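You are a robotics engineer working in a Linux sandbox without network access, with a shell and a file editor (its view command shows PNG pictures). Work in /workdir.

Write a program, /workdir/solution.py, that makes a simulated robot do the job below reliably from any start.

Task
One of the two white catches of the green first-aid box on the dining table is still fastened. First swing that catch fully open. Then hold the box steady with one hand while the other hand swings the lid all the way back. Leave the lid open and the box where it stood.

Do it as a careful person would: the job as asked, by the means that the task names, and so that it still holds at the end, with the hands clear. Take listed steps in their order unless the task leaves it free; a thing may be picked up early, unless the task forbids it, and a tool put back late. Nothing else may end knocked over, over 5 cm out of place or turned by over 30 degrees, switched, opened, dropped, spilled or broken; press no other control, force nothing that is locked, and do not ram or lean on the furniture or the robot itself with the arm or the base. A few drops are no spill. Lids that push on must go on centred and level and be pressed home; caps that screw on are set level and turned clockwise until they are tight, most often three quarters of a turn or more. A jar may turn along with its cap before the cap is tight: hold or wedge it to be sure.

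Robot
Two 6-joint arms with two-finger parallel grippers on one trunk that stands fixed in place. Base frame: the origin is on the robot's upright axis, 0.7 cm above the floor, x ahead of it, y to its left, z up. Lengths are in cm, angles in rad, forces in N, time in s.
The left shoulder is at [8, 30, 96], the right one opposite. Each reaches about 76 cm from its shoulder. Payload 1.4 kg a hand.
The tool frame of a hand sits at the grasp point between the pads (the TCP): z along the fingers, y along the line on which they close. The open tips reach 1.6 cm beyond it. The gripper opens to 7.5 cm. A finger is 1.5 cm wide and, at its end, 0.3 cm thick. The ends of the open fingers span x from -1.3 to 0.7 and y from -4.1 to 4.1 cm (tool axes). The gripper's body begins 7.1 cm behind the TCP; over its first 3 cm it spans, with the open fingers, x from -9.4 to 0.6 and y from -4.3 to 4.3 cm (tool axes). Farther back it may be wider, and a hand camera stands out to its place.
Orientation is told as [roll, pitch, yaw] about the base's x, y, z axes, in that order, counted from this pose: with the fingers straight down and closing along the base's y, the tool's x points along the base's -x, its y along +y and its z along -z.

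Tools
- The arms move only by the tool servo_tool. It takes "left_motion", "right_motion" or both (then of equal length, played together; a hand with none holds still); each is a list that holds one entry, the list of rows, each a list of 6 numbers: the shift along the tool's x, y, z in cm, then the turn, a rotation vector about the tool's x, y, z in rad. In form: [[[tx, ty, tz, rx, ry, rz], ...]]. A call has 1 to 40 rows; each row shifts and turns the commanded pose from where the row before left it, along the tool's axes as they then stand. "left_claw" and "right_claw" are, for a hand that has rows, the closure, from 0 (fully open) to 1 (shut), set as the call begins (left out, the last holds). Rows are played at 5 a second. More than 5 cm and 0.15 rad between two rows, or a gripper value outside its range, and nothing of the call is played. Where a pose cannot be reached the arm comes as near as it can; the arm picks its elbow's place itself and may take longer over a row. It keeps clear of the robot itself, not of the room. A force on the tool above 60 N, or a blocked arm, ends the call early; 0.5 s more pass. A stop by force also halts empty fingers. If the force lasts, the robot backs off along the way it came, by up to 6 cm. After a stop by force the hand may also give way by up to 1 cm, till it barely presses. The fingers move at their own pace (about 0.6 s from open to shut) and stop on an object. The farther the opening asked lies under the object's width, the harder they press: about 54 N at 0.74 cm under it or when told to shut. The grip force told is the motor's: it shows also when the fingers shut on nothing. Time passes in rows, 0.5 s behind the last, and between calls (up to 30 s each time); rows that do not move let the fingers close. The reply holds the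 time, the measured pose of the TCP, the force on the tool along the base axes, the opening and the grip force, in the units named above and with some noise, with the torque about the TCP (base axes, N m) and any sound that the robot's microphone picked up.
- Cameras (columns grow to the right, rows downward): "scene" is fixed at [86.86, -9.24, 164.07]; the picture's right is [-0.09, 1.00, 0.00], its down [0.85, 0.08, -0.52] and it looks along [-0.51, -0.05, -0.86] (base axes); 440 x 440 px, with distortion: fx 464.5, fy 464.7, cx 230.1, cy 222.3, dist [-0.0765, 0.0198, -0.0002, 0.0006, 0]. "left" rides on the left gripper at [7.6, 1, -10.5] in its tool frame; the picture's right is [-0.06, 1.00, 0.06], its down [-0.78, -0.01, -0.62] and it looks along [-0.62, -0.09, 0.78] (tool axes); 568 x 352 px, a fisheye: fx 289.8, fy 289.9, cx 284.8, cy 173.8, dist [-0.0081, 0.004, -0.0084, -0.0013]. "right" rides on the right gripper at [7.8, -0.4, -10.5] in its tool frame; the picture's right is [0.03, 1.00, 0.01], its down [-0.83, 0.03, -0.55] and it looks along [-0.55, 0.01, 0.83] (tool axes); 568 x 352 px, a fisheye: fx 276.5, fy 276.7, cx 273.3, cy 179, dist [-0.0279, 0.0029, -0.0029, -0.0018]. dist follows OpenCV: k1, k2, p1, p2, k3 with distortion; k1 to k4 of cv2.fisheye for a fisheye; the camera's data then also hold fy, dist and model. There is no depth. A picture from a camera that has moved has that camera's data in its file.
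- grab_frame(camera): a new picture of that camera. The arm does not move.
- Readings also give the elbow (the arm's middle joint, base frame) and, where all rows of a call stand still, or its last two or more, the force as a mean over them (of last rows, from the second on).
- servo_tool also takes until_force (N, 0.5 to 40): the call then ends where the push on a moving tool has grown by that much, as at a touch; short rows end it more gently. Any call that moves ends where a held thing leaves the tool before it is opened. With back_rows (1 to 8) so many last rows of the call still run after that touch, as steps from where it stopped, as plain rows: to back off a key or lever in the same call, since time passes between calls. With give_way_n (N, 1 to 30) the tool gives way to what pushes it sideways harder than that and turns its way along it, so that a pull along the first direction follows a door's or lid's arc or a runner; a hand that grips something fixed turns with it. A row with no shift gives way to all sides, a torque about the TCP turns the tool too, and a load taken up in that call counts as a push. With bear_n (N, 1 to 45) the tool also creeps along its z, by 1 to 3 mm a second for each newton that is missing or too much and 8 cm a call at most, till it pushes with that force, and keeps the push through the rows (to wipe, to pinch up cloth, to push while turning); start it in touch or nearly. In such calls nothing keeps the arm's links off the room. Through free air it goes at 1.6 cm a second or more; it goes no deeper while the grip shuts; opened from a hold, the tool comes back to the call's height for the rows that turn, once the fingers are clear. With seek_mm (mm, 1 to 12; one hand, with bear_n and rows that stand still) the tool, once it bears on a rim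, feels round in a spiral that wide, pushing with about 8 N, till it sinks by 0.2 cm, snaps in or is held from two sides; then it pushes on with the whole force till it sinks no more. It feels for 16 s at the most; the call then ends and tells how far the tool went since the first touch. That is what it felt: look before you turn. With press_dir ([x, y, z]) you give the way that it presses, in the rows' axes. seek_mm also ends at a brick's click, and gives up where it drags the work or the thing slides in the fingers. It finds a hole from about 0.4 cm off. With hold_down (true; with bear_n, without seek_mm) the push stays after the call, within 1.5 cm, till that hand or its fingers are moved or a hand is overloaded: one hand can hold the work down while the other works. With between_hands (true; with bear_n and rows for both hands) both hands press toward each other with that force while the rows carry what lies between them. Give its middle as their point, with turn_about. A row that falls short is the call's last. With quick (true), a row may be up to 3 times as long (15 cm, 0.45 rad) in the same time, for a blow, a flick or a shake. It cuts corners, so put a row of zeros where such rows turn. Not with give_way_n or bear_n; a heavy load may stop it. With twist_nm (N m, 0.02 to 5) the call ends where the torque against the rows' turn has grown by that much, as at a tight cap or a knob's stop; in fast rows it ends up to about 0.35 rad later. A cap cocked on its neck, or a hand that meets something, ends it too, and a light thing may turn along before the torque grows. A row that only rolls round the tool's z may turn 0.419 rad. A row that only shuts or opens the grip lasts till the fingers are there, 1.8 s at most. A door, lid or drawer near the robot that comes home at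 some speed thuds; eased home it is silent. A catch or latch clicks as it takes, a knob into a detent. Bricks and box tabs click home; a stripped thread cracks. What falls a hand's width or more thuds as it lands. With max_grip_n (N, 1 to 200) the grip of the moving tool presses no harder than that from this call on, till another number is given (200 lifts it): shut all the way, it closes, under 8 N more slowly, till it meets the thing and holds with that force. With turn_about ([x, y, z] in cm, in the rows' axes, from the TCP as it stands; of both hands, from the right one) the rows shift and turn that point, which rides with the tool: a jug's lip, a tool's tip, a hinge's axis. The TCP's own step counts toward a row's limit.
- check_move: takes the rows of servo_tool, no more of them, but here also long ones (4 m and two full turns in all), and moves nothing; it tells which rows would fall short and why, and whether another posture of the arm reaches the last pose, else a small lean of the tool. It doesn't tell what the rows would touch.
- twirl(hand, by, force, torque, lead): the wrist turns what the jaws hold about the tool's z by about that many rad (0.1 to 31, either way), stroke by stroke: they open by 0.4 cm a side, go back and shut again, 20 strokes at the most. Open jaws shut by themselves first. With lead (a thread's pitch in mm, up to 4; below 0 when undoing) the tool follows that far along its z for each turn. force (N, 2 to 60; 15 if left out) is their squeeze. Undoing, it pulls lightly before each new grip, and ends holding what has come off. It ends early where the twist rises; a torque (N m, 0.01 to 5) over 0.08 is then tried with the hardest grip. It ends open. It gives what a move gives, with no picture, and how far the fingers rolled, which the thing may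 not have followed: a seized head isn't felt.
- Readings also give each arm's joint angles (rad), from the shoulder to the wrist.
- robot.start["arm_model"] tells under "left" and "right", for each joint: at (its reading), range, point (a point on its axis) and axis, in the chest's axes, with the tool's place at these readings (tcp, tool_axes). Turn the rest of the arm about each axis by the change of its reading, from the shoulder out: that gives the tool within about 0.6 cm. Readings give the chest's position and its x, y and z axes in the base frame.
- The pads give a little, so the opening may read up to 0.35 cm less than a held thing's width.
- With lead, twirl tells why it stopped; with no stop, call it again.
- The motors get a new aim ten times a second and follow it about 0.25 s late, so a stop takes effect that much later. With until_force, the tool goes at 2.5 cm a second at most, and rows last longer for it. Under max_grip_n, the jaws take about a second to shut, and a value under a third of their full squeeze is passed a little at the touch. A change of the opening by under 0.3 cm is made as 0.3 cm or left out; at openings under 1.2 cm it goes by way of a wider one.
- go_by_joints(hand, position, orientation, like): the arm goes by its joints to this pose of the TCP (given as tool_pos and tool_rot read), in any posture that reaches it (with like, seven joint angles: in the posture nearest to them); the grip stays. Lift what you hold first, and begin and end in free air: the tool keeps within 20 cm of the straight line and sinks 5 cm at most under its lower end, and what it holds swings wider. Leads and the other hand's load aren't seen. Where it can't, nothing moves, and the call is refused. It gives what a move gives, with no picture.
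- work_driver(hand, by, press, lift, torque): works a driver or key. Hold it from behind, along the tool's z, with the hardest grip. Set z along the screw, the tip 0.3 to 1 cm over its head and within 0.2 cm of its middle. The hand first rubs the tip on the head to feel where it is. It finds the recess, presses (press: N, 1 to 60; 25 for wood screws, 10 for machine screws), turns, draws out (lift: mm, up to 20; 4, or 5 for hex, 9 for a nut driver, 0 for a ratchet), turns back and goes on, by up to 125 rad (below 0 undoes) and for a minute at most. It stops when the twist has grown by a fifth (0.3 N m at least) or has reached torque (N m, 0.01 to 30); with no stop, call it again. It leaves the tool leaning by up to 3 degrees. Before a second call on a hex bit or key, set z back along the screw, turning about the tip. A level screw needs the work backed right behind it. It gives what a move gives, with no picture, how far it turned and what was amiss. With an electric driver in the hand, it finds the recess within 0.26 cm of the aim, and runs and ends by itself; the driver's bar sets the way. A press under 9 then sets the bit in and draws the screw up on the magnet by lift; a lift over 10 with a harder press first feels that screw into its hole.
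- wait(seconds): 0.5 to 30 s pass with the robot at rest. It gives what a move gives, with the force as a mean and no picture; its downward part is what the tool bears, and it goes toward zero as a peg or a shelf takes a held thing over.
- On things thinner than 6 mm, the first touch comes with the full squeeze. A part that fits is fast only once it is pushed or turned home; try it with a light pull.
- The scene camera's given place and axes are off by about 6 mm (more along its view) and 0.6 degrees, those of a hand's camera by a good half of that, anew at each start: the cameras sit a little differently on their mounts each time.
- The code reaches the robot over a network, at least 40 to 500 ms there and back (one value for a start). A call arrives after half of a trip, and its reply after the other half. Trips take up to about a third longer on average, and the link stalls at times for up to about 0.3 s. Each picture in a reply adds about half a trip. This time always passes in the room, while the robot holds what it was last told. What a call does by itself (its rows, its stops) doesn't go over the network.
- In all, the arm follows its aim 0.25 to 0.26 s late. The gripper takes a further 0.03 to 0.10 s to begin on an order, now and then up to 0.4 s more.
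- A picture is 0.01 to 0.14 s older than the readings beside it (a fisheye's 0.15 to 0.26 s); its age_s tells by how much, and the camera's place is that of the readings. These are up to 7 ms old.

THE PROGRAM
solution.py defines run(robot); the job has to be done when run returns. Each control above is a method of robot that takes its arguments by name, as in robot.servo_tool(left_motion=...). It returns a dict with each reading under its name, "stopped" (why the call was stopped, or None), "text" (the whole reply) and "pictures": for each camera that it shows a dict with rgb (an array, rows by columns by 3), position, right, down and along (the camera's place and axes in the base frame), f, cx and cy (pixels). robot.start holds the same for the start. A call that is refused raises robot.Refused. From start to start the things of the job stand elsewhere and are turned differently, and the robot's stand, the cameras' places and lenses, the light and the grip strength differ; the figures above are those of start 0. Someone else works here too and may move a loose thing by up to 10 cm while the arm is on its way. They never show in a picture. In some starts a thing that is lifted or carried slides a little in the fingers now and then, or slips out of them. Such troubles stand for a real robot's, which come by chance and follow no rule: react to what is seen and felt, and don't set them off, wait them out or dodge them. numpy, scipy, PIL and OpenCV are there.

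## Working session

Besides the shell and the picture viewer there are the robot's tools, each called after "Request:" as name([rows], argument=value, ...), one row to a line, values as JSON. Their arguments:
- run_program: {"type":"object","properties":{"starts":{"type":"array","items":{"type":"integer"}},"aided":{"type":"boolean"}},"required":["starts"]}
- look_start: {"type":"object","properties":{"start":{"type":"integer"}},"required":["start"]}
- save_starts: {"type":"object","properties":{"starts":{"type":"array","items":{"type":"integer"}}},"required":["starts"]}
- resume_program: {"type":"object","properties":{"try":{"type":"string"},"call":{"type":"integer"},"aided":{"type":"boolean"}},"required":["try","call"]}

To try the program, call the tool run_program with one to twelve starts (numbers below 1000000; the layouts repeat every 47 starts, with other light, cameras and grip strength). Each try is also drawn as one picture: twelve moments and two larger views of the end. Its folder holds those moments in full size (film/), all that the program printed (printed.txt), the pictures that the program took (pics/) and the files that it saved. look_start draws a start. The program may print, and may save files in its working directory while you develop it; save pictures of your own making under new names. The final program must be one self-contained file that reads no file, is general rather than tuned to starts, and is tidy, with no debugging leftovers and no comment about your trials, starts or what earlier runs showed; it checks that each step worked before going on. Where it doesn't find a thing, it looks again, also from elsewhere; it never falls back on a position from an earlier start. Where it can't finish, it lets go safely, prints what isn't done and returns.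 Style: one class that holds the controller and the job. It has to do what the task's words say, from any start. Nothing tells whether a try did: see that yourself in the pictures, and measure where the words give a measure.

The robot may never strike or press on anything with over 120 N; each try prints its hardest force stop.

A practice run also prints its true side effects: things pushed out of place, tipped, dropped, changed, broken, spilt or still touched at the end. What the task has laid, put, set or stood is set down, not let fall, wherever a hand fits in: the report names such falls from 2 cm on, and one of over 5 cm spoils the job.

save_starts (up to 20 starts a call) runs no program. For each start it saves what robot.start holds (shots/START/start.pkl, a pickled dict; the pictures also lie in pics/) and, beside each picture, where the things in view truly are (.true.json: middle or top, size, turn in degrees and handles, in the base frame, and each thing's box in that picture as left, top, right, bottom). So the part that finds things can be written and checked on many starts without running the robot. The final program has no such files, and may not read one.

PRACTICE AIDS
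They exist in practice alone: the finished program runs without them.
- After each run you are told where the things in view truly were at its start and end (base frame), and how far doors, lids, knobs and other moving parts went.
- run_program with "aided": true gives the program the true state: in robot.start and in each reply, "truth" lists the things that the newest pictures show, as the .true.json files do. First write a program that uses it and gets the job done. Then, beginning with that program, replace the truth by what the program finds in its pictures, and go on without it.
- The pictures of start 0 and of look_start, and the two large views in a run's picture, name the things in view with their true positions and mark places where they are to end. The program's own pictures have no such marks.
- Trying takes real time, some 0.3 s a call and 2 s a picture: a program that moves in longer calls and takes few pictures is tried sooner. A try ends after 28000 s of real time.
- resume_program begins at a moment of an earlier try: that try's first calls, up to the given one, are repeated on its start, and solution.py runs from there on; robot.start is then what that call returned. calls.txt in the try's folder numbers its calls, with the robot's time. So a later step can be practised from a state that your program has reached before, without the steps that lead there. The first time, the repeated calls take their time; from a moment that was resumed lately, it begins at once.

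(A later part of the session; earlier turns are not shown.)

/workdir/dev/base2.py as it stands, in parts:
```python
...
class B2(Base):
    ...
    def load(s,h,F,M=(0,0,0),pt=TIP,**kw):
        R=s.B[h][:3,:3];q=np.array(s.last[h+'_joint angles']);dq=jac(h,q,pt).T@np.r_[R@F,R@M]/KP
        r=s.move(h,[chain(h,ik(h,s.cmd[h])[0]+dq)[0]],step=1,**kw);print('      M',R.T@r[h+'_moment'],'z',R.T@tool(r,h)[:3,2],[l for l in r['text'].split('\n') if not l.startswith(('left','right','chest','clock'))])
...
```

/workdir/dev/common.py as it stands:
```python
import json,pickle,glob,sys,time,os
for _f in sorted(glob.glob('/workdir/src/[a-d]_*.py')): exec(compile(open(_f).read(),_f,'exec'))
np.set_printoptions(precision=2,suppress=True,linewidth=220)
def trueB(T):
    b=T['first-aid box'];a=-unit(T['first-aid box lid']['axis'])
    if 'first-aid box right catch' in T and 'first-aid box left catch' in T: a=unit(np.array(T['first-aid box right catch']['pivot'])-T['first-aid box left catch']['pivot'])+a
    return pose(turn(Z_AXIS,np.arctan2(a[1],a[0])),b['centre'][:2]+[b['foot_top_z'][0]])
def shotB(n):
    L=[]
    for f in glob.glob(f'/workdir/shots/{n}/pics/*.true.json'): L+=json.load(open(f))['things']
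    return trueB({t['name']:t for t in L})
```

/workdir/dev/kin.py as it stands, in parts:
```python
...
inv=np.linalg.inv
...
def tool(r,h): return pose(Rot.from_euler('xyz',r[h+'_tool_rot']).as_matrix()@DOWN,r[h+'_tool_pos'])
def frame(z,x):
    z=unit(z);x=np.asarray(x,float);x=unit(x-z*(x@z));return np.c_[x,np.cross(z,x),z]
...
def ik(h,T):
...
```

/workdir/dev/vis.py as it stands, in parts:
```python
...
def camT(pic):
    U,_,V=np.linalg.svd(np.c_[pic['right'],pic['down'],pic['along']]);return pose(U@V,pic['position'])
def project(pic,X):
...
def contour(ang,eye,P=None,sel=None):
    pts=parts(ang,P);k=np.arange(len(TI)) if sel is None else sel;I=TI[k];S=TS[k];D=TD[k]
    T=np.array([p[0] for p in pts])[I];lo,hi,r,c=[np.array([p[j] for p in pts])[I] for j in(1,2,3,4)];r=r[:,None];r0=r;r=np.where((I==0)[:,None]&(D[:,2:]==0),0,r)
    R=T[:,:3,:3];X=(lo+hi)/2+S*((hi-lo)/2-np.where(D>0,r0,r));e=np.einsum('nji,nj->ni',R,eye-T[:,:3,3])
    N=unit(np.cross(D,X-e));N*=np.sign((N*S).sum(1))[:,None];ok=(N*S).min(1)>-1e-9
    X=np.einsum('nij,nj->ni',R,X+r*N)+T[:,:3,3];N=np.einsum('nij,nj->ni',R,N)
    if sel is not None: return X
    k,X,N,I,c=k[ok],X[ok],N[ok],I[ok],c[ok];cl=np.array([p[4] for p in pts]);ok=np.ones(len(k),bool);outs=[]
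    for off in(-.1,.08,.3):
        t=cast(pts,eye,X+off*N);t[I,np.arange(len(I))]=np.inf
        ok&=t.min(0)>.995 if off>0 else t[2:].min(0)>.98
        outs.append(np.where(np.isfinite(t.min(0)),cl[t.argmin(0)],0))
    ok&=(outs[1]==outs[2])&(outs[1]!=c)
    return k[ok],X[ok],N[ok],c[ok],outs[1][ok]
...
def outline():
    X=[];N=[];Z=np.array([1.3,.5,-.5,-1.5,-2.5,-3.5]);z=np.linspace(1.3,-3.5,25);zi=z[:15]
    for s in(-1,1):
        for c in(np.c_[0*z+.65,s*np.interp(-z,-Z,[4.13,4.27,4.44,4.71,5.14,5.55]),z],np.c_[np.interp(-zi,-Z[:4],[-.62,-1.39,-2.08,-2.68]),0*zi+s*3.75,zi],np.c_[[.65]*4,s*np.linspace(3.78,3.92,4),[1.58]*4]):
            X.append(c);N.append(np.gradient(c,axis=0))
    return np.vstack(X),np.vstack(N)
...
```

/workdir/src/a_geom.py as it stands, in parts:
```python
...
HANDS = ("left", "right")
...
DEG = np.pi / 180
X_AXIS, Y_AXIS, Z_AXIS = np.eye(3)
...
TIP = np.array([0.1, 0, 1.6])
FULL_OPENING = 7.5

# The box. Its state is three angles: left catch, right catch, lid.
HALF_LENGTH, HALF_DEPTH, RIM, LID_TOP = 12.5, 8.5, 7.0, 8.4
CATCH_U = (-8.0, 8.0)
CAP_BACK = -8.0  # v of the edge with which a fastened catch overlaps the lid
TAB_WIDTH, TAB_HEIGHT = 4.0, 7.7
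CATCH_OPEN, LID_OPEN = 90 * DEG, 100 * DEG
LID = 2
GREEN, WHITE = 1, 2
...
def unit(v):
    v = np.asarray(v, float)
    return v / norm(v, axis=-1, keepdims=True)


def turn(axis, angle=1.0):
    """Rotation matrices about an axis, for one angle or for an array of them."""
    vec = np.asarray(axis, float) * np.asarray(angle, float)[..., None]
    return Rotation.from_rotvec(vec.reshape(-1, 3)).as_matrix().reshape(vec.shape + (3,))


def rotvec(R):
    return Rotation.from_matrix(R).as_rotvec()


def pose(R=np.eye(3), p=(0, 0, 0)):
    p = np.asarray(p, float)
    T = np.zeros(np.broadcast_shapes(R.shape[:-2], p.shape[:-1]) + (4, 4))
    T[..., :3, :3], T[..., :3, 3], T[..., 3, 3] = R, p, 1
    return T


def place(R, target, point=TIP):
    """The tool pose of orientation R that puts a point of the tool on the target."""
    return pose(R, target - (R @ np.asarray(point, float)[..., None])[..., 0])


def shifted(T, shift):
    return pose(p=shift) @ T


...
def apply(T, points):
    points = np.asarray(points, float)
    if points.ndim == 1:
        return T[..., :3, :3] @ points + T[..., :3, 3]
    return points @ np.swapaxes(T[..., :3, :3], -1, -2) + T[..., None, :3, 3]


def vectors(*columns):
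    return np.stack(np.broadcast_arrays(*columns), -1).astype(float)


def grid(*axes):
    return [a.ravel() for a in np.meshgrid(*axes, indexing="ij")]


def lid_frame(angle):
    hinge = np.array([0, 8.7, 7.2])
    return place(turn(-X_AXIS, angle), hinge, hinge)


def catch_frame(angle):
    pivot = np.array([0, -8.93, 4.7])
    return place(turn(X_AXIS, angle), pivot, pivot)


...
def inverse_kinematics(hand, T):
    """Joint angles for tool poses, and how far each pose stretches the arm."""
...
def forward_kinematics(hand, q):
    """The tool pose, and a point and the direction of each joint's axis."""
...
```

```bash
cd /workdir; cat > dev/t9.py <<'E'
exec(open('/workdir/dev/kin.py').read())
import sys
np.set_printoptions(precision=0,suppress=True,linewidth=200)
for run in sys.argv[1:]:
    print(run);prev={}
    for h,C,r in pickle.load(open(f'/workdir/runs/{run}/mlog.pkl','rb')):
        j=[0,1,3,4,5,6];q=ik(h,tool(r,h))[0][j];a=ik(h,C)[0][j]
        if h in prev and np.abs(a-q).max()<.035: print(h[0],'%5.1f'%r['clock'],' | '.join('%5d %5d %3d'%(1e3*x,1e3*y,1e3*z) for x,y,z in zip(a-prev[h][1],q-prev[h][0],a-q)))
        prev[h]=q,a
E
python3 dev/t9.py 012_start0 013_start0 014_start0 015_start0 008_start0 | head -70
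```

```text
012_start0
l   5.9   -10    -8  -7 |    33    27  12 |    80    80   6 |  -116  -114  -6 |   -45   -40  -9 |   -27   -21  -9
l   7.1    -2    -4  -5 |     3     5   9 |     4     6   3 |    -3    -4  -5 |    -4    -8  -6 |    -6    -8  -7
l   8.4     0    -1  -2 |     7     6  10 |    10    -4  18 |   -18    -2 -20 |     0    -3  -2 |     0    -1  -6
r  17.7   -10    -8  -6 |    66    57  16 |    62    59  -1 |  -100   -98  -1 |    -5    -1  -1 |    27    26   1
r  18.9    -1     0  -8 |     8    10  14 |     3     4  -2 |    -2    -2   0 |    -4     0  -5 |     0    -1   2
r  20.5    -6   -10  -4 |    15    16  13 |    17    11   2 |   -36   -31  -4 |    -3    -4  -3 |     1     0   4
r  21.7     4     1   0 |    -1     0  12 |     5     0   8 |    -4     0  -9 |     1     0  -1 |     1     1   4
r  23.3     1     1   0 |     0     0  13 |    -1     1   5 |    -1    -2  -8 |    10     1   6 |    -4     0   0
r  25.5     0     0   0 |     0     0  13 |     0     2   3 |     0    -7  -1 |     0    -4  10 |     0     0   0
r  33.6    -1    -1 -18 |    -1     0  11 |     0     0  15 |   -10    -1  24 |   -14    -4  24 |    -1    -1 -26
r  34.8    -1    -1 -18 |    -1    -1  11 |     0     0  14 |   -10    -1  16 |   -16    -4  12 |    -1    -1 -26
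r  35.9    -1    -5 -14 |    -2     2   6 |     0    -2  16 |   -10     0   5 |   -16   -12   8 |    -1    -5 -22
r  37.2    -5    -5 -14 |     1     0   8 |    -3     2  10 |    -8    -3   0 |   -24   -14  -1 |    -6    -5 -24
r  38.4    -5    -7 -13 |    -1     0   7 |     1     2   8 |   -12    -5  -6 |   -26   -17  -9 |    -6    -8 -22
r  39.6    -7    -6 -13 |    -1     1   4 |     1     0   9 |   -13    -1 -18 |   -29   -16 -23 |   -10    -6 -26
r  40.8    -6    -8 -12 |     0     0   4 |     0     1   7 |   -10    -2 -26 |   -28   -19 -32 |    -8   -10 -24
r  43.5    13     3  -3 |    -3     0   0 |    -5     0   0 |    34     2  -2 |    46     4  -4 |    27     3  -3
r  45.7     0     0  -4 |     0     0   1 |     0     1   0 |     0     1  -3 |     0    -1  -3 |     0     0  -3
013_start0
l   6.2    17    12   0 |    82    84  10 |   -10    -9   0 |  -101  -110  -7 |   -25   -30  -5 |     7    10   0
l   7.4     4     3   2 |    -3    -1   7 |     3     1   3 |     7     6  -6 |     5     0   0 |    -3    -1  -2
l   9.1     9     7   4 |     7     4  10 |     8     0  11 |   -24   -16 -13 |    10     1   8 |     7     2   2
l  10.3     2     0   6 |     2     0  13 |     8     9  11 |    -7   -20  -1 |     8     0  16 |     5     8   0
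l  11.6    -6    -2   2 |     6     0  19 |     1     0  12 |    37     9  26 |    12     7  22 |   -10    -4  -6
r  18.0    70    66   0 |   139   140   4 |    39    41   3 |  -230  -231  -1 |    18     9   3 |   137   135   0
r  19.8    34    33   1 |    11     6  10 |   -38   -18 -16 |    30    16  12 |    29    28   4 |    12     7   4
r  20.9     1    -2   4 |     5     8   7 |   -20   -23 -13 |    14    25   1 |     1     0   5 |     4     0   8
l  22.7    22     3  20 |    -1    -1  19 |    -3     2   6 |     7    13  20 |   -15     8  -1 |     3     1  -3
r  22.7     9     2  10 |    -4     0   3 |    10     0  -3 |   -23    -1 -20 |   -40    -1 -33 |    -9     2  -2
014_start0
r   4.4    -5     0  -2 |    45    36  13 |    64    71   2 |   -82   -87  -3 |     0     7   2 |    27    28   5
r   5.6    -5    -5  -2 |     7     8  12 |    -4     0  -1 |     4     0   0 |    -7    -3  -1 |     0    -2   6
r   7.2    -7    -7  -2 |     7     8  11 |     9     5   3 |   -20   -16  -4 |    -5    -6  -1 |    -1     1   3
r   8.4     2     0   0 |     9     1  20 |     8     0  12 |   -20    -1 -23 |     9     2   5 |    -1     0   2
r  20.6     7    -1   1 |  -175   -22  26 |   -92     0   2 |   144    -1  -4 |   -99   -12  13 |    -5    -3   4
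015_start0
r  25.9  -184  -177  -6 |  -109  -114  -6 |   215   195   5 |  -374  -363   1 |  -384  -369  -3 | -1733 -1721  -6
r  28.0     1    -1  -2 |    41    22  13 |    51    58  -1 |   -83   -83   1 |    -5    -4  -4 |     0     0  -6
r  29.1     3     2  -2 |    19    23   9 |    -7    -3  -5 |     0     4  -1 |     0     0  -6 |     0    -3  -3
r  31.0     2     0   0 |    22    19  11 |    37    24   7 |   -73   -65 -10 |    -3    -2  -6 |     1     2  -4
r  32.1     1     0   0 |     2     3   9 |    13    16   4 |    -8   -15  -3 |     0    -5  -2 |    -1    -4  -1
r  36.3     0     1   0 |     0     1   8 |     0     2   2 |     0    -2  -1 |     0     1  -3 |     0     2  -4
r  37.5     0     0   0 |    -8    -1   1 |    -2     2  -2 |     1    -3   3 |     3     0   0 |     4    -1   1
r  38.9     0     0   0 |    -9     0  -7 |   -12    -1 -13 |    21     2  22 |     0     1   0 |     0     0   1
r  40.2     0    -1   2 |    -8     0 -15 |   -13    -9 -17 |    21    12  31 |     0     0   0 |     0     1   0
r  41.8     2     2   2 |   -10    -3 -23 |   -22   -30 -10 |    33    42  22 |     0     2  -2 |     2     1   1
r  43.6     5     4   2 |   -13   -20 -15 |   -44   -30 -24 |    55    52  24 |     0     3  -4 |     5    10  -2
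r  45.9    14    14   2 |    -8    -8 -14 |   -85   -95 -14 |    89   107   6 |     2    11 -13 |    15     9   2
r  48.1     0     0   2 |     0     0 -15 |     0   -12  -2 |     0     7   0 |     0    -5  -8 |     0     0   2
008_start0
l   5.8   -10    -9  -6 |    32    30   9 |    81    68  16 |  -120  -112 -14 |   -49   -50  -7 |   -27   -22  -8
l   7.0    -1    -3  -4 |     0    -1  11 |    16    32   0 |    -9   -23   0 |     0    -3  -3 |    -5    -6  -7
l   8.4     0    -1  -3 |    10     0  20 |    13     1  12 |   -24    -3 -20 |     0    -3   0 |     0    -1  -5
r  20.4    -9    -1  -3 |    71    48  10 |    72    80   3 |  -131  -141  -3 |    -7     0  -8 |    20    18   3
r  21.5    -7    -5  -5 |    23    23  10 |    -8     1  -6 |    10     0   7 |    -8    -9  -7 |     1     3   0
r  23.1    15     4   4 |    30    31   9 |   -14   -10 -10 |   -29   -14  -8 |     9     0   1 |    25    16   9
r  24.3    10    10   4 |     0     1   6 |    -4   -11  -3 |   -15    -7 -16 |     9     5   6 |     8     6  12
r  25.5     0     1   3 |    -2     0   4 |     6     1   2 |    -7   -16  -8 |     4     7   3 |     2     6   8
r  28.3     0     0   3 |     0    -1   5 |     0     1   0 |     0     9 -17 |     0    -8  12 |     0     1   6
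r  29.5    -3    -2   2 |    -5     0   0 |     0     0   0 |    17     0   0 |   -12     0   0 |    -6     0   0
r  31.3    -8    -2  -4 |     0     0   0 |     4     0   4 |    23     0  22 |    27     0  27 |     0    -1   0
```

```bash
cd /workdir/src; cat > b_vision.py <<'E'
# ---------------------------------------------------------------- cameras

def camera_pose(picture):
    U, _, V = np.linalg.svd(np.c_[picture["right"], picture["down"], picture["along"]])
    return pose(U @ V, picture["position"])


def project(picture, points):
    """The pixels of points that are given in the camera's frame."""
    k = picture["dist"]
    radius = norm(points[..., :2], axis=-1) + 1e-9
    angle = np.arctan2(radius, points[..., 2])
    if picture.get("model") == "fisheye":
        spread = angle * np.polyval([*k[3::-1], 1], np.minimum(angle, 1.25) ** 2)
    else:
        slope = np.tan(np.minimum(angle, 1.2))
        spread = slope * np.polyval([k[1], k[0], 1], np.minimum(slope, 1) ** 2)
    return [picture["cx"], picture["cy"]] + (spread / radius)[..., None] * points[..., :2] * [picture["f"], picture["fy"]]


def sample(image, pixels):
    return cv2.remap(image, pixels.astype(np.float32), None, cv2.INTER_LINEAR, borderMode=cv2.BORDER_REPLICATE)


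def colour_maps(picture):
    """The smoothed picture, how green it is and how white."""
    rgb = cv2.GaussianBlur(picture["rgb"].astype(np.float32), (0, 0), 0.7)
    r, g, b = cv2.split(rgb)
    green = np.minimum(g - r, 2.5 * (g - b)) / (g + r + 20)
    return rgb, np.clip((green - 0.03) / 0.14, 0, 1), rgb.min(2) / 120


def finger_sections(opening, depths):
    """The corners of both fingers at these z of the tool frame: [finger, depth, corner, xyz]."""
    back, thickness = (np.interp(depths, FINGER[:, 0], FINGER[:, i]) for i in (1, 2))
    corners = [vectors(x, opening / 2 + y, depths) for x in (FINGER_FRONT, back) for y in (0, thickness)]
    return np.stack(corners, 1) * np.array([[1, 1, 1], [1, -1, 1]])[:, None, None]


def camera_mount(picture, mount):
    """A hand camera's pose in the tool frame, corrected by where it sees the wide-open fingers."""
    image = np.log(cv2.GaussianBlur(picture["rgb"].astype(np.float32), (0, 0), 0.9) + 20)
    image = 3 * image - 2 * image.mean(2, keepdims=True)
    dx, dy = cv2.Sobel(image, -1, 1, 0) / 8, cv2.Sobel(image, -1, 0, 1) / 8
    edges = [vectors(FINGER_FRONT, s * np.linspace(3.78, 3.92, 4), 1.58) for s in (-1, 1)]
    for finger in finger_sections(FULL_OPENING, np.linspace(1.3, -3.5, 25)):
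        edges += [finger[:, 1], finger[:15, 2]]
    points, along = np.vstack(edges), np.vstack([np.gradient(edge, axis=0) for edge in edges])

    def pixels(points):
        return project(picture, apply(inv(mount), points))

    tangent = unit(pixels(points + 0.1 * along) - pixels(points))
    shift = np.zeros(3)
    for step in (0.1, 0.02):
        shifts = shift + step * vectors(*grid(*[np.arange(-10, 11)] * 3))
        at = pixels(points - shifts[:, None])
        contrast = norm(sample(dx, at) * tangent[:, 1:] - sample(dy, at) * tangent[:, :1], axis=2)
        shift = shifts[(contrast / (contrast + 0.1)).mean(1).argmax()]
    return shifted(mount, shift)


# ---------------------------------------------------------------- seeing the box

# Its blocks: the angle of the state that moves it (3: none), colour, edge radius, low and high corner.
BLOCKS = [(3, GREEN, 1.2, (-12.48, -8.46, 0.28), (12.48, 8.46, 7)),
          (LID, GREEN, 0.5, (-12.48, -8.47, 7), (12.48, 8.47, 8.37)),
          (LID, GREEN, 0.15, (-2, -10, 7.4), (2, -8.4, 7.97)),
          (LID, WHITE, 0, (-3.52, -1.13, 8.37), (3.52, 1.13, 8.39)),
          (LID, WHITE, 0, (-1.13, -3.52, 8.37), (1.13, 3.52, 8.39)),
          *[(i, WHITE, 0.03, (u - 1.4, -9.13, 4.62), (u + 1.4, -8.71, 8.61)) for i, u in enumerate(CATCH_U)],
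          *[(i, WHITE, 0.06, (u - 1.41, -10.01, 8.51), (u + 1.41, -8.02, 9.01)) for i, u in enumerate(CATCH_U)]]
BLOCK_JOINT, BLOCK_COLOUR, BLOCK_RADIUS, BLOCK_LOW, BLOCK_HIGH = map(np.array, zip(*BLOCKS))


def edge_marks():
    """Marks along the blocks' edges: block, point on the rounding's axis, its radius, direction, outward side."""
    marks = []
    for block, (_, _, radius, low, high) in enumerate(BLOCKS):
        middle, half = np.add(high, low) / 2, np.subtract(high, low) / 2
        for axis, a, b in itertools.product(range(3), (-1, 1), (-1, 1)):
            along, side = np.roll([1.0, 0, 0], axis), np.roll([0, a, b], axis)
            rounding = 0 if block == 0 and axis < 2 else radius
            count = round(2 * (half[axis] - radius) / (0.6 if block < 2 else 0.3))
            for i in range(count):
                point = middle + side * (half - rounding) + along * (half - radius) * ((2 * i + 1) / count - 1)
                marks.append((block, point, rounding, along, side))
    return map(np.array, zip(*marks))


MARK_BLOCK, MARK_POINT, MARK_RADIUS, MARK_ALONG, MARK_SIDE = edge_marks()


def block_frames(state):
    return np.array([*catch_frame(state[:LID]), lid_frame(state[LID]), np.eye(4)])[BLOCK_JOINT]


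def grazing_points(state, eye, marks):
    """Where sight lines from the eye graze the edges at these marks, their normals, and if they are outline."""
    T = block_frames(state)[MARK_BLOCK[marks]]
    R = T[:, :3, :3]
    normal = unit(np.cross(MARK_ALONG[marks], MARK_POINT[marks] - np.einsum("nji,nj->ni", R, eye - T[:, :3, 3])))
    normal *= np.sign((normal * MARK_SIDE[marks]).sum(1, keepdims=True))
    point = np.einsum("nij,nj->ni", R, MARK_POINT[marks] + MARK_RADIUS[marks, None] * normal) + T[:, :3, 3]
    return point, np.einsum("nij,nj->ni", R, normal), (normal * MARK_SIDE[marks]).min(1) > -1e-9


def sight_hits(state, eye, points):
    """At what share of the way from the eye to each point each block is met: [block, point]."""
    into = inv(block_frames(state))
    origin = apply(into, eye)[:, None]
    ray = apply(into, points) - origin + 1e-12
    inset = np.where(BLOCK_RADIUS < 1, 0.2 * BLOCK_RADIUS, 0)[:, None, None]
    a, b = (BLOCK_LOW[:, None] + inset - origin) / ray, (BLOCK_HIGH[:, None] - inset - origin) / ray
    enter, leave = np.minimum(a, b).max(2), np.maximum(a, b).min(2)
    return np.where((enter < leave) & (enter > 0), enter, np.inf)


def visible_outline(view, C, state):
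    """The marks at which camera C (box frame) should see a change of colour, with their pixels and normals."""
    eye = C[:3, 3]
    point, normal, shown = grazing_points(state, eye, slice(None))
    behind = []
    for offset in (-0.1, 0.08, 0.3):
        hits = sight_hits(state, eye, point + offset * normal)
        hits[MARK_BLOCK, np.arange(len(point))] = np.inf
        shown &= hits.min(0) > 0.995 if offset > 0 else hits[2:].min(0) > 0.98
        behind.append(np.where(np.isfinite(hits.min(0)), BLOCK_COLOUR[hits.argmin(0)], 0))
    colour = BLOCK_COLOUR[MARK_BLOCK]
    pixel, beside = project(view, apply(inv(C), [point, point + 0.01 * normal]))
    shown &= (behind[1] == behind[2]) & (behind[1] != colour) & (sample(view["hidden"], pixel[None])[0] == 0)
    green_side = (colour == GREEN).astype(int) - (behind[1] == GREEN)
    return np.flatnonzero(shown), pixel[shown], unit(beside - pixel)[shown], green_side[shown, None]


def find_edges(view, C, state, reach):
    """For each visible mark, the matching edge within reach pixels: marks, pixels, normals, weights, misses."""
    marks, pixel, normal, green_side = visible_outline(view, C, state)
    if not len(marks):
        return marks, pixel, normal, np.zeros(0), np.zeros(0)
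    steps = np.arange(-reach - 4, reach + 4.01, 0.5)
    line = pixel[:, None] + steps[:, None] * normal[:, None]
    rgb, green, white, hidden = (sample(image, line) for image in (*view["maps"], view["hidden"]))
    inside = np.where(green_side == 0, white, green_side * green)
    drop = np.zeros_like(inside)
    drop[:, 8:-8] = (inside[:, 5:-11] - inside[:, 11:-5]) * (hidden[:, 8:-8] == 0)
    rows, best = np.arange(len(marks)), 8 + (drop * np.exp(-0.5 * (steps / reach) ** 2))[:, 8:-8].argmax(1)
    window = rgb[rows[:, None], best[:, None] + np.arange(-6, 7)]
    change = window[:, -2:].mean(1) - window[:, :2].mean(1)
    slope = np.maximum(0, (np.diff(window, axis=1) * change[:, None]).sum(2)) ** 2 + 1e-9
    miss = steps[best] + slope @ (np.arange(12) - 5.5) / 2 / slope.sum(1)
    return marks, pixel + miss[:, None] * normal, normal, np.clip(2.5 * drop[rows, best] - 0.5, 0, 1), miss


def agreement(view, C, state):
    """The visible marks, and which of them lie on an edge of the picture."""
    marks, _, _, weight, miss = find_edges(view, C, state, 3)
    return marks, (weight > 0.2) & (np.abs(miss) < 1.5)


def match(view, C, state):
    """The share of the expected outline that the picture shows; low where little of it is in view."""
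    agrees = agreement(view, C, state)[1]
    return agrees.sum() / (len(agrees) + 10)


def fit(view, C, state, free=(), reach=30, tilt=0.1):
    """Fit the camera's pose in the box frame, and the free angles of the state, to the picture's edges."""
    free = list(free)
    pivot = apply(C, [0, 0, max(10, (RIM * Z_AXIS - C[:3, 3]) @ C[:3, 2])])
    prior = np.r_[2, 2, 2, tilt, tilt, 0.1, [0.5] * len(free)] ** -2.0

    def changed(x):
        angles = np.array(state, float)
        angles[free] += x[6:]
        return place(turn(x[3:6]), pivot + x[:3], pivot) @ C, angles

    x = np.zeros(len(prior))
    for width in [r for r in (45, 45, 30, 30, 20, 20, 12, 8, 5, 5, 3, 3) if r <= reach]:
        marks, edge, normal, weight, _ = find_edges(view, *changed(x), width)

        def misses(x):
            camera, angles = changed(x)
            points = grazing_points(angles, camera[:3, 3], marks)[0]
            return ((project(view, apply(inv(camera), points)) - edge) * normal).sum(1)

        miss = misses(x)
        J = np.array([(misses(x + 1e-4 * e) - miss) / 1e-4 for e in np.eye(len(x))]).T
        step = np.zeros_like(x)
        for _ in range(5):
            w = weight / (1 + (4 * (miss + J @ step) / width) ** 2) / (0.8 * width) ** 2
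            step = -np.linalg.solve(J.T @ (J * w[:, None]) + np.diag(prior), J.T @ (w * miss) + prior * x)
        x = x + step
    return changed(x)


def scan_angle(view, C, state, joint):
    """Try one angle of the state over its whole range: the angles, and the picture's evidence for each."""
    angles = np.arange(0, (LID_OPEN if joint == LID else CATCH_OPEN) + 0.01, (2 if joint == LID else 6) * DEG)
    evidence = []
    for angle in angles:
        marks, _, _, weight, miss = find_edges(view, C, np.where(np.arange(3) == joint, angle, state), 5)
        support = np.minimum(2 * weight, 1) * np.exp(-0.5 * (miss / view["slack"]) ** 2) - 0.4
        evidence.append(support[BLOCK_JOINT[MARK_BLOCK[marks]] == joint].sum())
    return angles, np.array(evidence)


def lid_candidates(view):
    """Box poses at which a view from above shows a green oblong with a white cross, at table height."""
    cell, table = 0.5, 75.0
    xs, ys = np.arange(10, 100, cell), np.arange(-60, 60, cell)
    plane = vectors(xs[:, None], ys, table + LID_TOP)
    pixels = project(view, apply(inv(camera_pose(view)), plane))
    green = (sample(view["maps"][1], pixels) - 0.4) * (sample(view["hidden"], pixels) == 0)
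    x, y = np.mgrid[-44:45, -44:45] * cell
    yaws, scores = np.arange(0, 180, 5) * DEG, []
    for yaw in yaws:
        u, v = np.abs(x * np.cos(yaw) + y * np.sin(yaw)), np.abs(y * np.cos(yaw) - x * np.sin(yaw))
        beyond = np.maximum(u - HALF_LENGTH, v - HALF_DEPTH)
        cross = (np.minimum(u, v) < 1.1) & (np.maximum(u, v) < 3.5)
        scores.append(cv2.filter2D(green, -1, 1.6 * (beyond < 0) - 0.6 * (beyond < 4) - 6 * cross))
    best, yaw = np.max(scores, 0), yaws[np.argmax(scores, 0)]
    for _ in range(3):
        i, j = np.unravel_index(best.argmax(), best.shape)
        best[max(i - 8, 0):i + 9, max(j - 8, 0):j + 9] = -np.inf
        yield [pose(turn(Z_AXIS, yaw[i, j] + half), [xs[i], ys[j], table]) for half in (0, np.pi)]


def find_shut_box(view):
    """The best match in the scene camera's view for the box with its lid down: match, pose, state."""
    camera, best = camera_pose(view), (0, None, None)
    for both_ways in lid_candidates(view):
        for box in both_ways:
            state = np.zeros(3)
            C = fit(view, inv(box) @ camera, state, reach=12, tilt=0.01)[0]
            for catch in range(LID):
                angles, evidence = scan_angle(view, C, state, catch)
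                state[catch] = CATCH_OPEN * (evidence[-1] > evidence[0])
            C = fit(view, C, state, reach=5, tilt=0.01)[0]
            best = max(best, (match(view, C, state), upright(camera @ inv(C)), state), key=lambda found: found[0])
        if best[0] > 0.65:
            break
    return best


def upright(box):
    return place(turn(Z_AXIS, np.arctan2(box[1, 0], box[0, 0])), apply(box, RIM * Z_AXIS), RIM * Z_AXIS)


def hidden_pixels(picture, own_hand, arms):
    """The pixels that tell nothing of the box: the border, the camera's own hand and the arms' balls."""
    hidden = np.zeros(picture["rgb"].shape[:2], np.uint8)

    def cover(points):
        cv2.fillConvexPoly(hidden, cv2.convexHull(project(picture, points).astype(np.int32)), 1)

    if own_hand:
        mount, opening = own_hand
        for finger in finger_sections(opening, np.array([1.6, -2, -5.7, -7.2])):
            for i in range(3):
                cover(apply(inv(mount), finger[i:i + 2].reshape(-1, 3)))
        cover(apply(inv(mount), vectors(*grid([-9.4, 0.8], np.linspace(-6, 6, 7), [-6, -10]))))
        unlit = cv2.morphologyEx((picture["rgb"].max(2) < 8).astype(np.uint8), cv2.MORPH_OPEN, np.ones((9, 9)))
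        hidden = cv2.dilate(hidden | unlit, np.ones((17, 17)))
    for centres, radii in arms:
        for centre, radius in zip(apply(inv(camera_pose(picture)), centres), radii):
            if centre[2] > radius + 1:
                cover(centre + (radius + 1) * unit(vectors(*grid(*[[-1, -0.4, 0.4, 1]] * 3))))
    return np.pad(hidden[3:-3, 3:-3], 3, constant_values=1)


E
python3 - <<'E'
s=open('a_geom.py').read()
s=s.replace('''FULL_OPENING = 7.5
''','''FULL_OPENING = 7.5
# A finger is straight on the camera's side and flares on the other: z, x of that edge, thickness.
FINGER = np.array([(-7.2, -9.4, 2.9), (-5.7, -7, 2.8), (-3.5, -4.5, 1.8), (-2.5, -3.4, 1.39), (-1.5, -2.68, 0.96),
                   (-0.5, -2.08, 0.69), (0.5, -1.39, 0.52), (1.3, -0.62, 0.38), (1.6, -0.3, 0.3)])
FINGER_FRONT, FINGER_FLARE = 0.65, 38 * DEG
''')
open('a_geom.py','w').write(s)
E
cat > /workdir/dev/v1.py <<'E'
exec(open('/workdir/dev/common.py').read())
def measured(r,h): return pose(Rotation.from_euler('xyz',r[h+'_tool_rot']).as_matrix()@np.diag([-1.,1,-1]),r[h+'_tool_pos'])
def arm(r,h):
    T=measured(r,h);q=inverse_kinematics(h,T)[0];j=forward_kinematics(h,q)[1]
    f=finger_sections(r[h+'_grip_width'],np.array([1,-.5,-2.5])).mean(2).reshape(-1,3)
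    return np.vstack([apply(T,HAND_BALLS[:,:3]),np.linspace(j[3],j[2],5),apply(T,f)]),np.r_[ARM_RADII,[1]*6]
ims=[]
for n in range(40):
    r=pickle.load(open(f'/workdir/shots/{n}/start.pkl','rb'));pic=r['pictures']['scene'];t=time.time()
    v=dict(pic,maps=colour_maps(pic),hidden=hidden_pixels(pic,None,[arm(r,h) for h in HANDS]),slack=1.2)
    m,B,st=find_shut_box(v);D=inv(shotB(n))@B;C=inv(B)@camera_pose(v);C=fit(v,C,st,reach=3,tilt=.01)[0]
    ev=[scan_angle(v,C,st,c)[1][[0,-1]].round(1) for c in(0,1)]
    C2=fit(v,pose(turn(Z_AXIS,np.pi))@C,[0,0,0.],reach=3,tilt=.01)[0]
    print(n,'%.2f'%m,'flip %.2f'%match(v,C2,np.zeros(3)),len(agreement(v,C,st)[0]),D[:3,3],'%.1f'%np.degrees(rotvec(D[:3,:3])[2]),(st/DEG),*ev,'%.1fs'%(time.time()-t))
    im=pic['rgb'].copy();im[v['hidden']>0]//=2
    mk,px,_,_=visible_outline(v,C,st)
    for p,a in zip(px,agreement(v,C,st)[1]): im[int(round(p[1])),int(round(p[0]))]=(255,0,255) if a else (255,255,0)
    c=np.clip(project(v,apply(inv(C),[0,0,5.])).astype(int),100,340);ims.append(im[c[1]-100:c[1]+100,c[0]-100:c[0]+100])
cv2.imwrite('/tmp/m.jpg',np.vstack([np.hstack(ims[i:i+8]) for i in range(0,40,8)])[...,::-1])
E
python3 /workdir/dev/v1.py
```

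```text
0 0.94 flip 0.64 330 [0.73 0.11 0.23] 0.2 [ 0. 90.  0.] [ 14.  -16.4] [-11.4  24.2] 0.6s
1 0.96 flip 0.75 342 [-0.22  0.07 -0.67] -0.2 [ 0. 90.  0.] [ 29.5 -18.5] [-19.2  29.4] 0.6s
2 0.92 flip 0.71 265 [-0.46  0.87  1.06] -0.1 [ 0. 90.  0.] [ 17.9 -11.9] [-4.2 17.7] 0.6s
3 0.97 flip 0.69 321 [ 0.14 -0.68 -0.91] -0.0 [ 0. 90.  0.] [ 20.9 -14. ] [-5.1 21.1] 0.7s
4 0.94 flip 0.70 318 [ 0.54  0.57 -0.21] -0.0 [ 0. 90.  0.] [ 18.5 -14.3] [-5.  13.7] 0.7s
5 0.93 flip 0.67 342 [-0.11 -0.19 -0.53] 0.9 [ 0. 90.  0.] [ 29.6 -18.4] [-16.   20.6] 0.7s
6 0.97 flip 0.73 351 [-0.71  0.9   0.51] 0.8 [ 0. 90.  0.] [ 32.4 -19.3] [-16.2  32.1] 0.7s
7 0.97 flip 0.66 331 [ 0.04 -0.84 -0.69] -0.3 [ 0. 90.  0.] [ 24.5 -17.4] [-8.5 25.1] 0.7s
8 0.91 flip 0.69 346 [-0.36  0.13  0.47] -0.4 [ 0. 90.  0.] [ 29.8 -19.5] [-19.3  29.6] 0.7s
9 0.97 flip 0.75 342 [-0.13  0.06  0.16] -0.2 [ 0. 90.  0.] [ 30.7 -17.8] [-17.   31.5] 0.7s
10 0.90 flip 0.73 315 [ 1.51 -0.94 -0.1 ] 0.6 [ 0. 90.  0.] [ 10.8 -14.5] [-9.4 11.9] 0.7s
11 0.97 flip 0.67 317 [-0.16 -0.14 -0.17] 0.0 [ 0. 90.  0.] [ 20.5 -12.6] [-4.3 18.7] 0.7s
12 0.96 flip 0.75 343 [ 0.69  1.6  -1.03] -0.4 [ 0. 90.  0.] [ 28.8 -17.9] [-19.3  28.7] 0.7s
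13 0.81 flip 0.66 298 [ 0.79 -0.71 -1.17] 1.1 [ 0. 90.  0.] [26.2 -5.1] [-9.6 -6.8] 0.7s
14 0.92 flip 0.68 332 [ 0.03  1.02 -0.59] 0.2 [ 0. 90.  0.] [ 28.9 -15.9] [-17.3  21. ] 0.7s
15 0.95 flip 0.64 293 [ 0.07 -0.33  0.32] -0.2 [ 0. 90.  0.] [13.5 -7. ] [-4.2  7.2] 0.7s
16 0.89 flip 0.64 299 [-0.81 -0.55  0.7 ] 0.8 [ 0. 90.  0.] [ 17.4 -18.9] [-16.2  24.4] 0.7s
17 0.96 flip 0.73 343 [-0.05  1.91  0.2 ] 0.4 [ 0. 90.  0.] [ 28.4 -18.4] [-18.6  31.5] 0.7s
18 0.96 flip 0.64 313 [ 0.54 -0.31 -1.51] 0.7 [ 0. 90.  0.] [ 19.1 -12.3] [-4.5 19.8] 0.7s
19 0.97 flip 0.67 337 [-0.83  0.52  0.82] -0.1 [ 0. 90.  0.] [21.5 12.2] [ 1.4 13.7] 0.7s
20 0.97 flip 0.63 359 [-0.33 -0.1   0.15] -0.3 [ 0. 90.  0.] [ 26.  -17.4] [-15.2  27.2] 0.7s
21 0.93 flip 0.61 358 [-0.79 -0.37 -0.07] 0.2 [ 0. 90.  0.] [ 14.9 -18.4] [-15.7  25. ] 0.6s
22 0.97 flip 0.71 334 [0.19 0.73 0.2 ] 0.1 [ 0. 90.  0.] [ 23.7 -19.8] [-12.6  31.6] 0.6s
23 0.95 flip 0.74 343 [0.33 0.54 0.83] 0.1 [ 0. 90.  0.] [ 30.7 -18.4] [-17.4  31.3] 0.6s
24 0.92 flip 0.71 338 [-1.13  0.16 -0.89] 0.1 [ 0. 90.  0.] [ 14.4 -16.3] [-17.  32.] 0.6s
25 0.97 flip 0.64 329 [-0.82  0.64 -0.68] 0.7 [ 0. 90.  0.] [ 26.3 -17.9] [-14.9  26.5] 0.6s
26 0.97 flip 0.68 336 [ 0.66 -0.21 -0.82] -0.6 [ 0. 90.  0.] [ 22.4 -18.1] [-14.6  31.8] 0.6s
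27 0.97 flip 0.74 329 [-1.42 -0.66 -0.02] 0.3 [ 0. 90.  0.] [ 20.2 -14.4] [-8.7 23.4] 0.6s
28 0.96 flip 0.70 341 [0.17 0.17 0.15] -0.6 [ 0. 90.  0.] [ 24.9 -16.6] [-18.2  33. ] 0.6s
29 0.90 flip 0.68 339 [-0.2   0.07  0.56] 0.2 [ 0. 90.  0.] [ 19.5 -11.6] [-15.8  31.6] 0.6s
30 0.97 flip 0.69 347 [1.96 0.67 0.36] 0.2 [ 0. 90.  0.] [23.   2.3] [-3.7 17.1] 0.6s
31 0.96 flip 0.64 374 [0.13 0.45 0.21] -0.5 [ 0. 90.  0.] [ 24.3 -18. ] [-11.7  25.9] 0.6s
32 0.96 flip 0.74 373 [-0.74 -0.08  0.45] 0.2 [ 0. 90.  0.] [ 33.8 -20. ] [-17.3  31.1] 0.6s
33 0.95 flip 0.72 329 [-0.08 -0.61  1.02] -0.3 [ 0. 90.  0.] [ 17.7 -20.2] [-11.4  31. ] 0.6s
34 0.96 flip 0.69 338 [-0.35 -0.12 -0.41] -0.1 [ 0. 90.  0.] [ 26.8 -20.1] [-14.9  32.2] 0.6s
35 0.97 flip 0.74 325 [-0.45  0.02  0.83] 0.0 [ 0. 90.  0.] [ 21.5 -14.8] [-6.  22.6] 0.6s
36 0.97 flip 0.65 313 [ 0.76  0.16 -0.4 ] 0.1 [ 0. 90.  0.] [16.7 -7.2] [ 2.6 18. ] 0.6s
37 0.86 flip 0.65 340 [-1.48  0.49 -0.25] 0.2 [ 0. 90.  0.] [ 14.2 -19.1] [-16.7  31.1] 0.7s
38 0.95 flip 0.66 366 [-0.04  0.59  0.63] 0.1 [ 0. 90.  0.] [ 23.1 -19.1] [-15.9  30.4] 0.6s
39 0.94 flip 0.62 369 [-0.43  0.43 -0.76] 0.2 [ 0. 90.  0.] [ 24.2 -19.3] [-16.2  31.7] 0.6s
```

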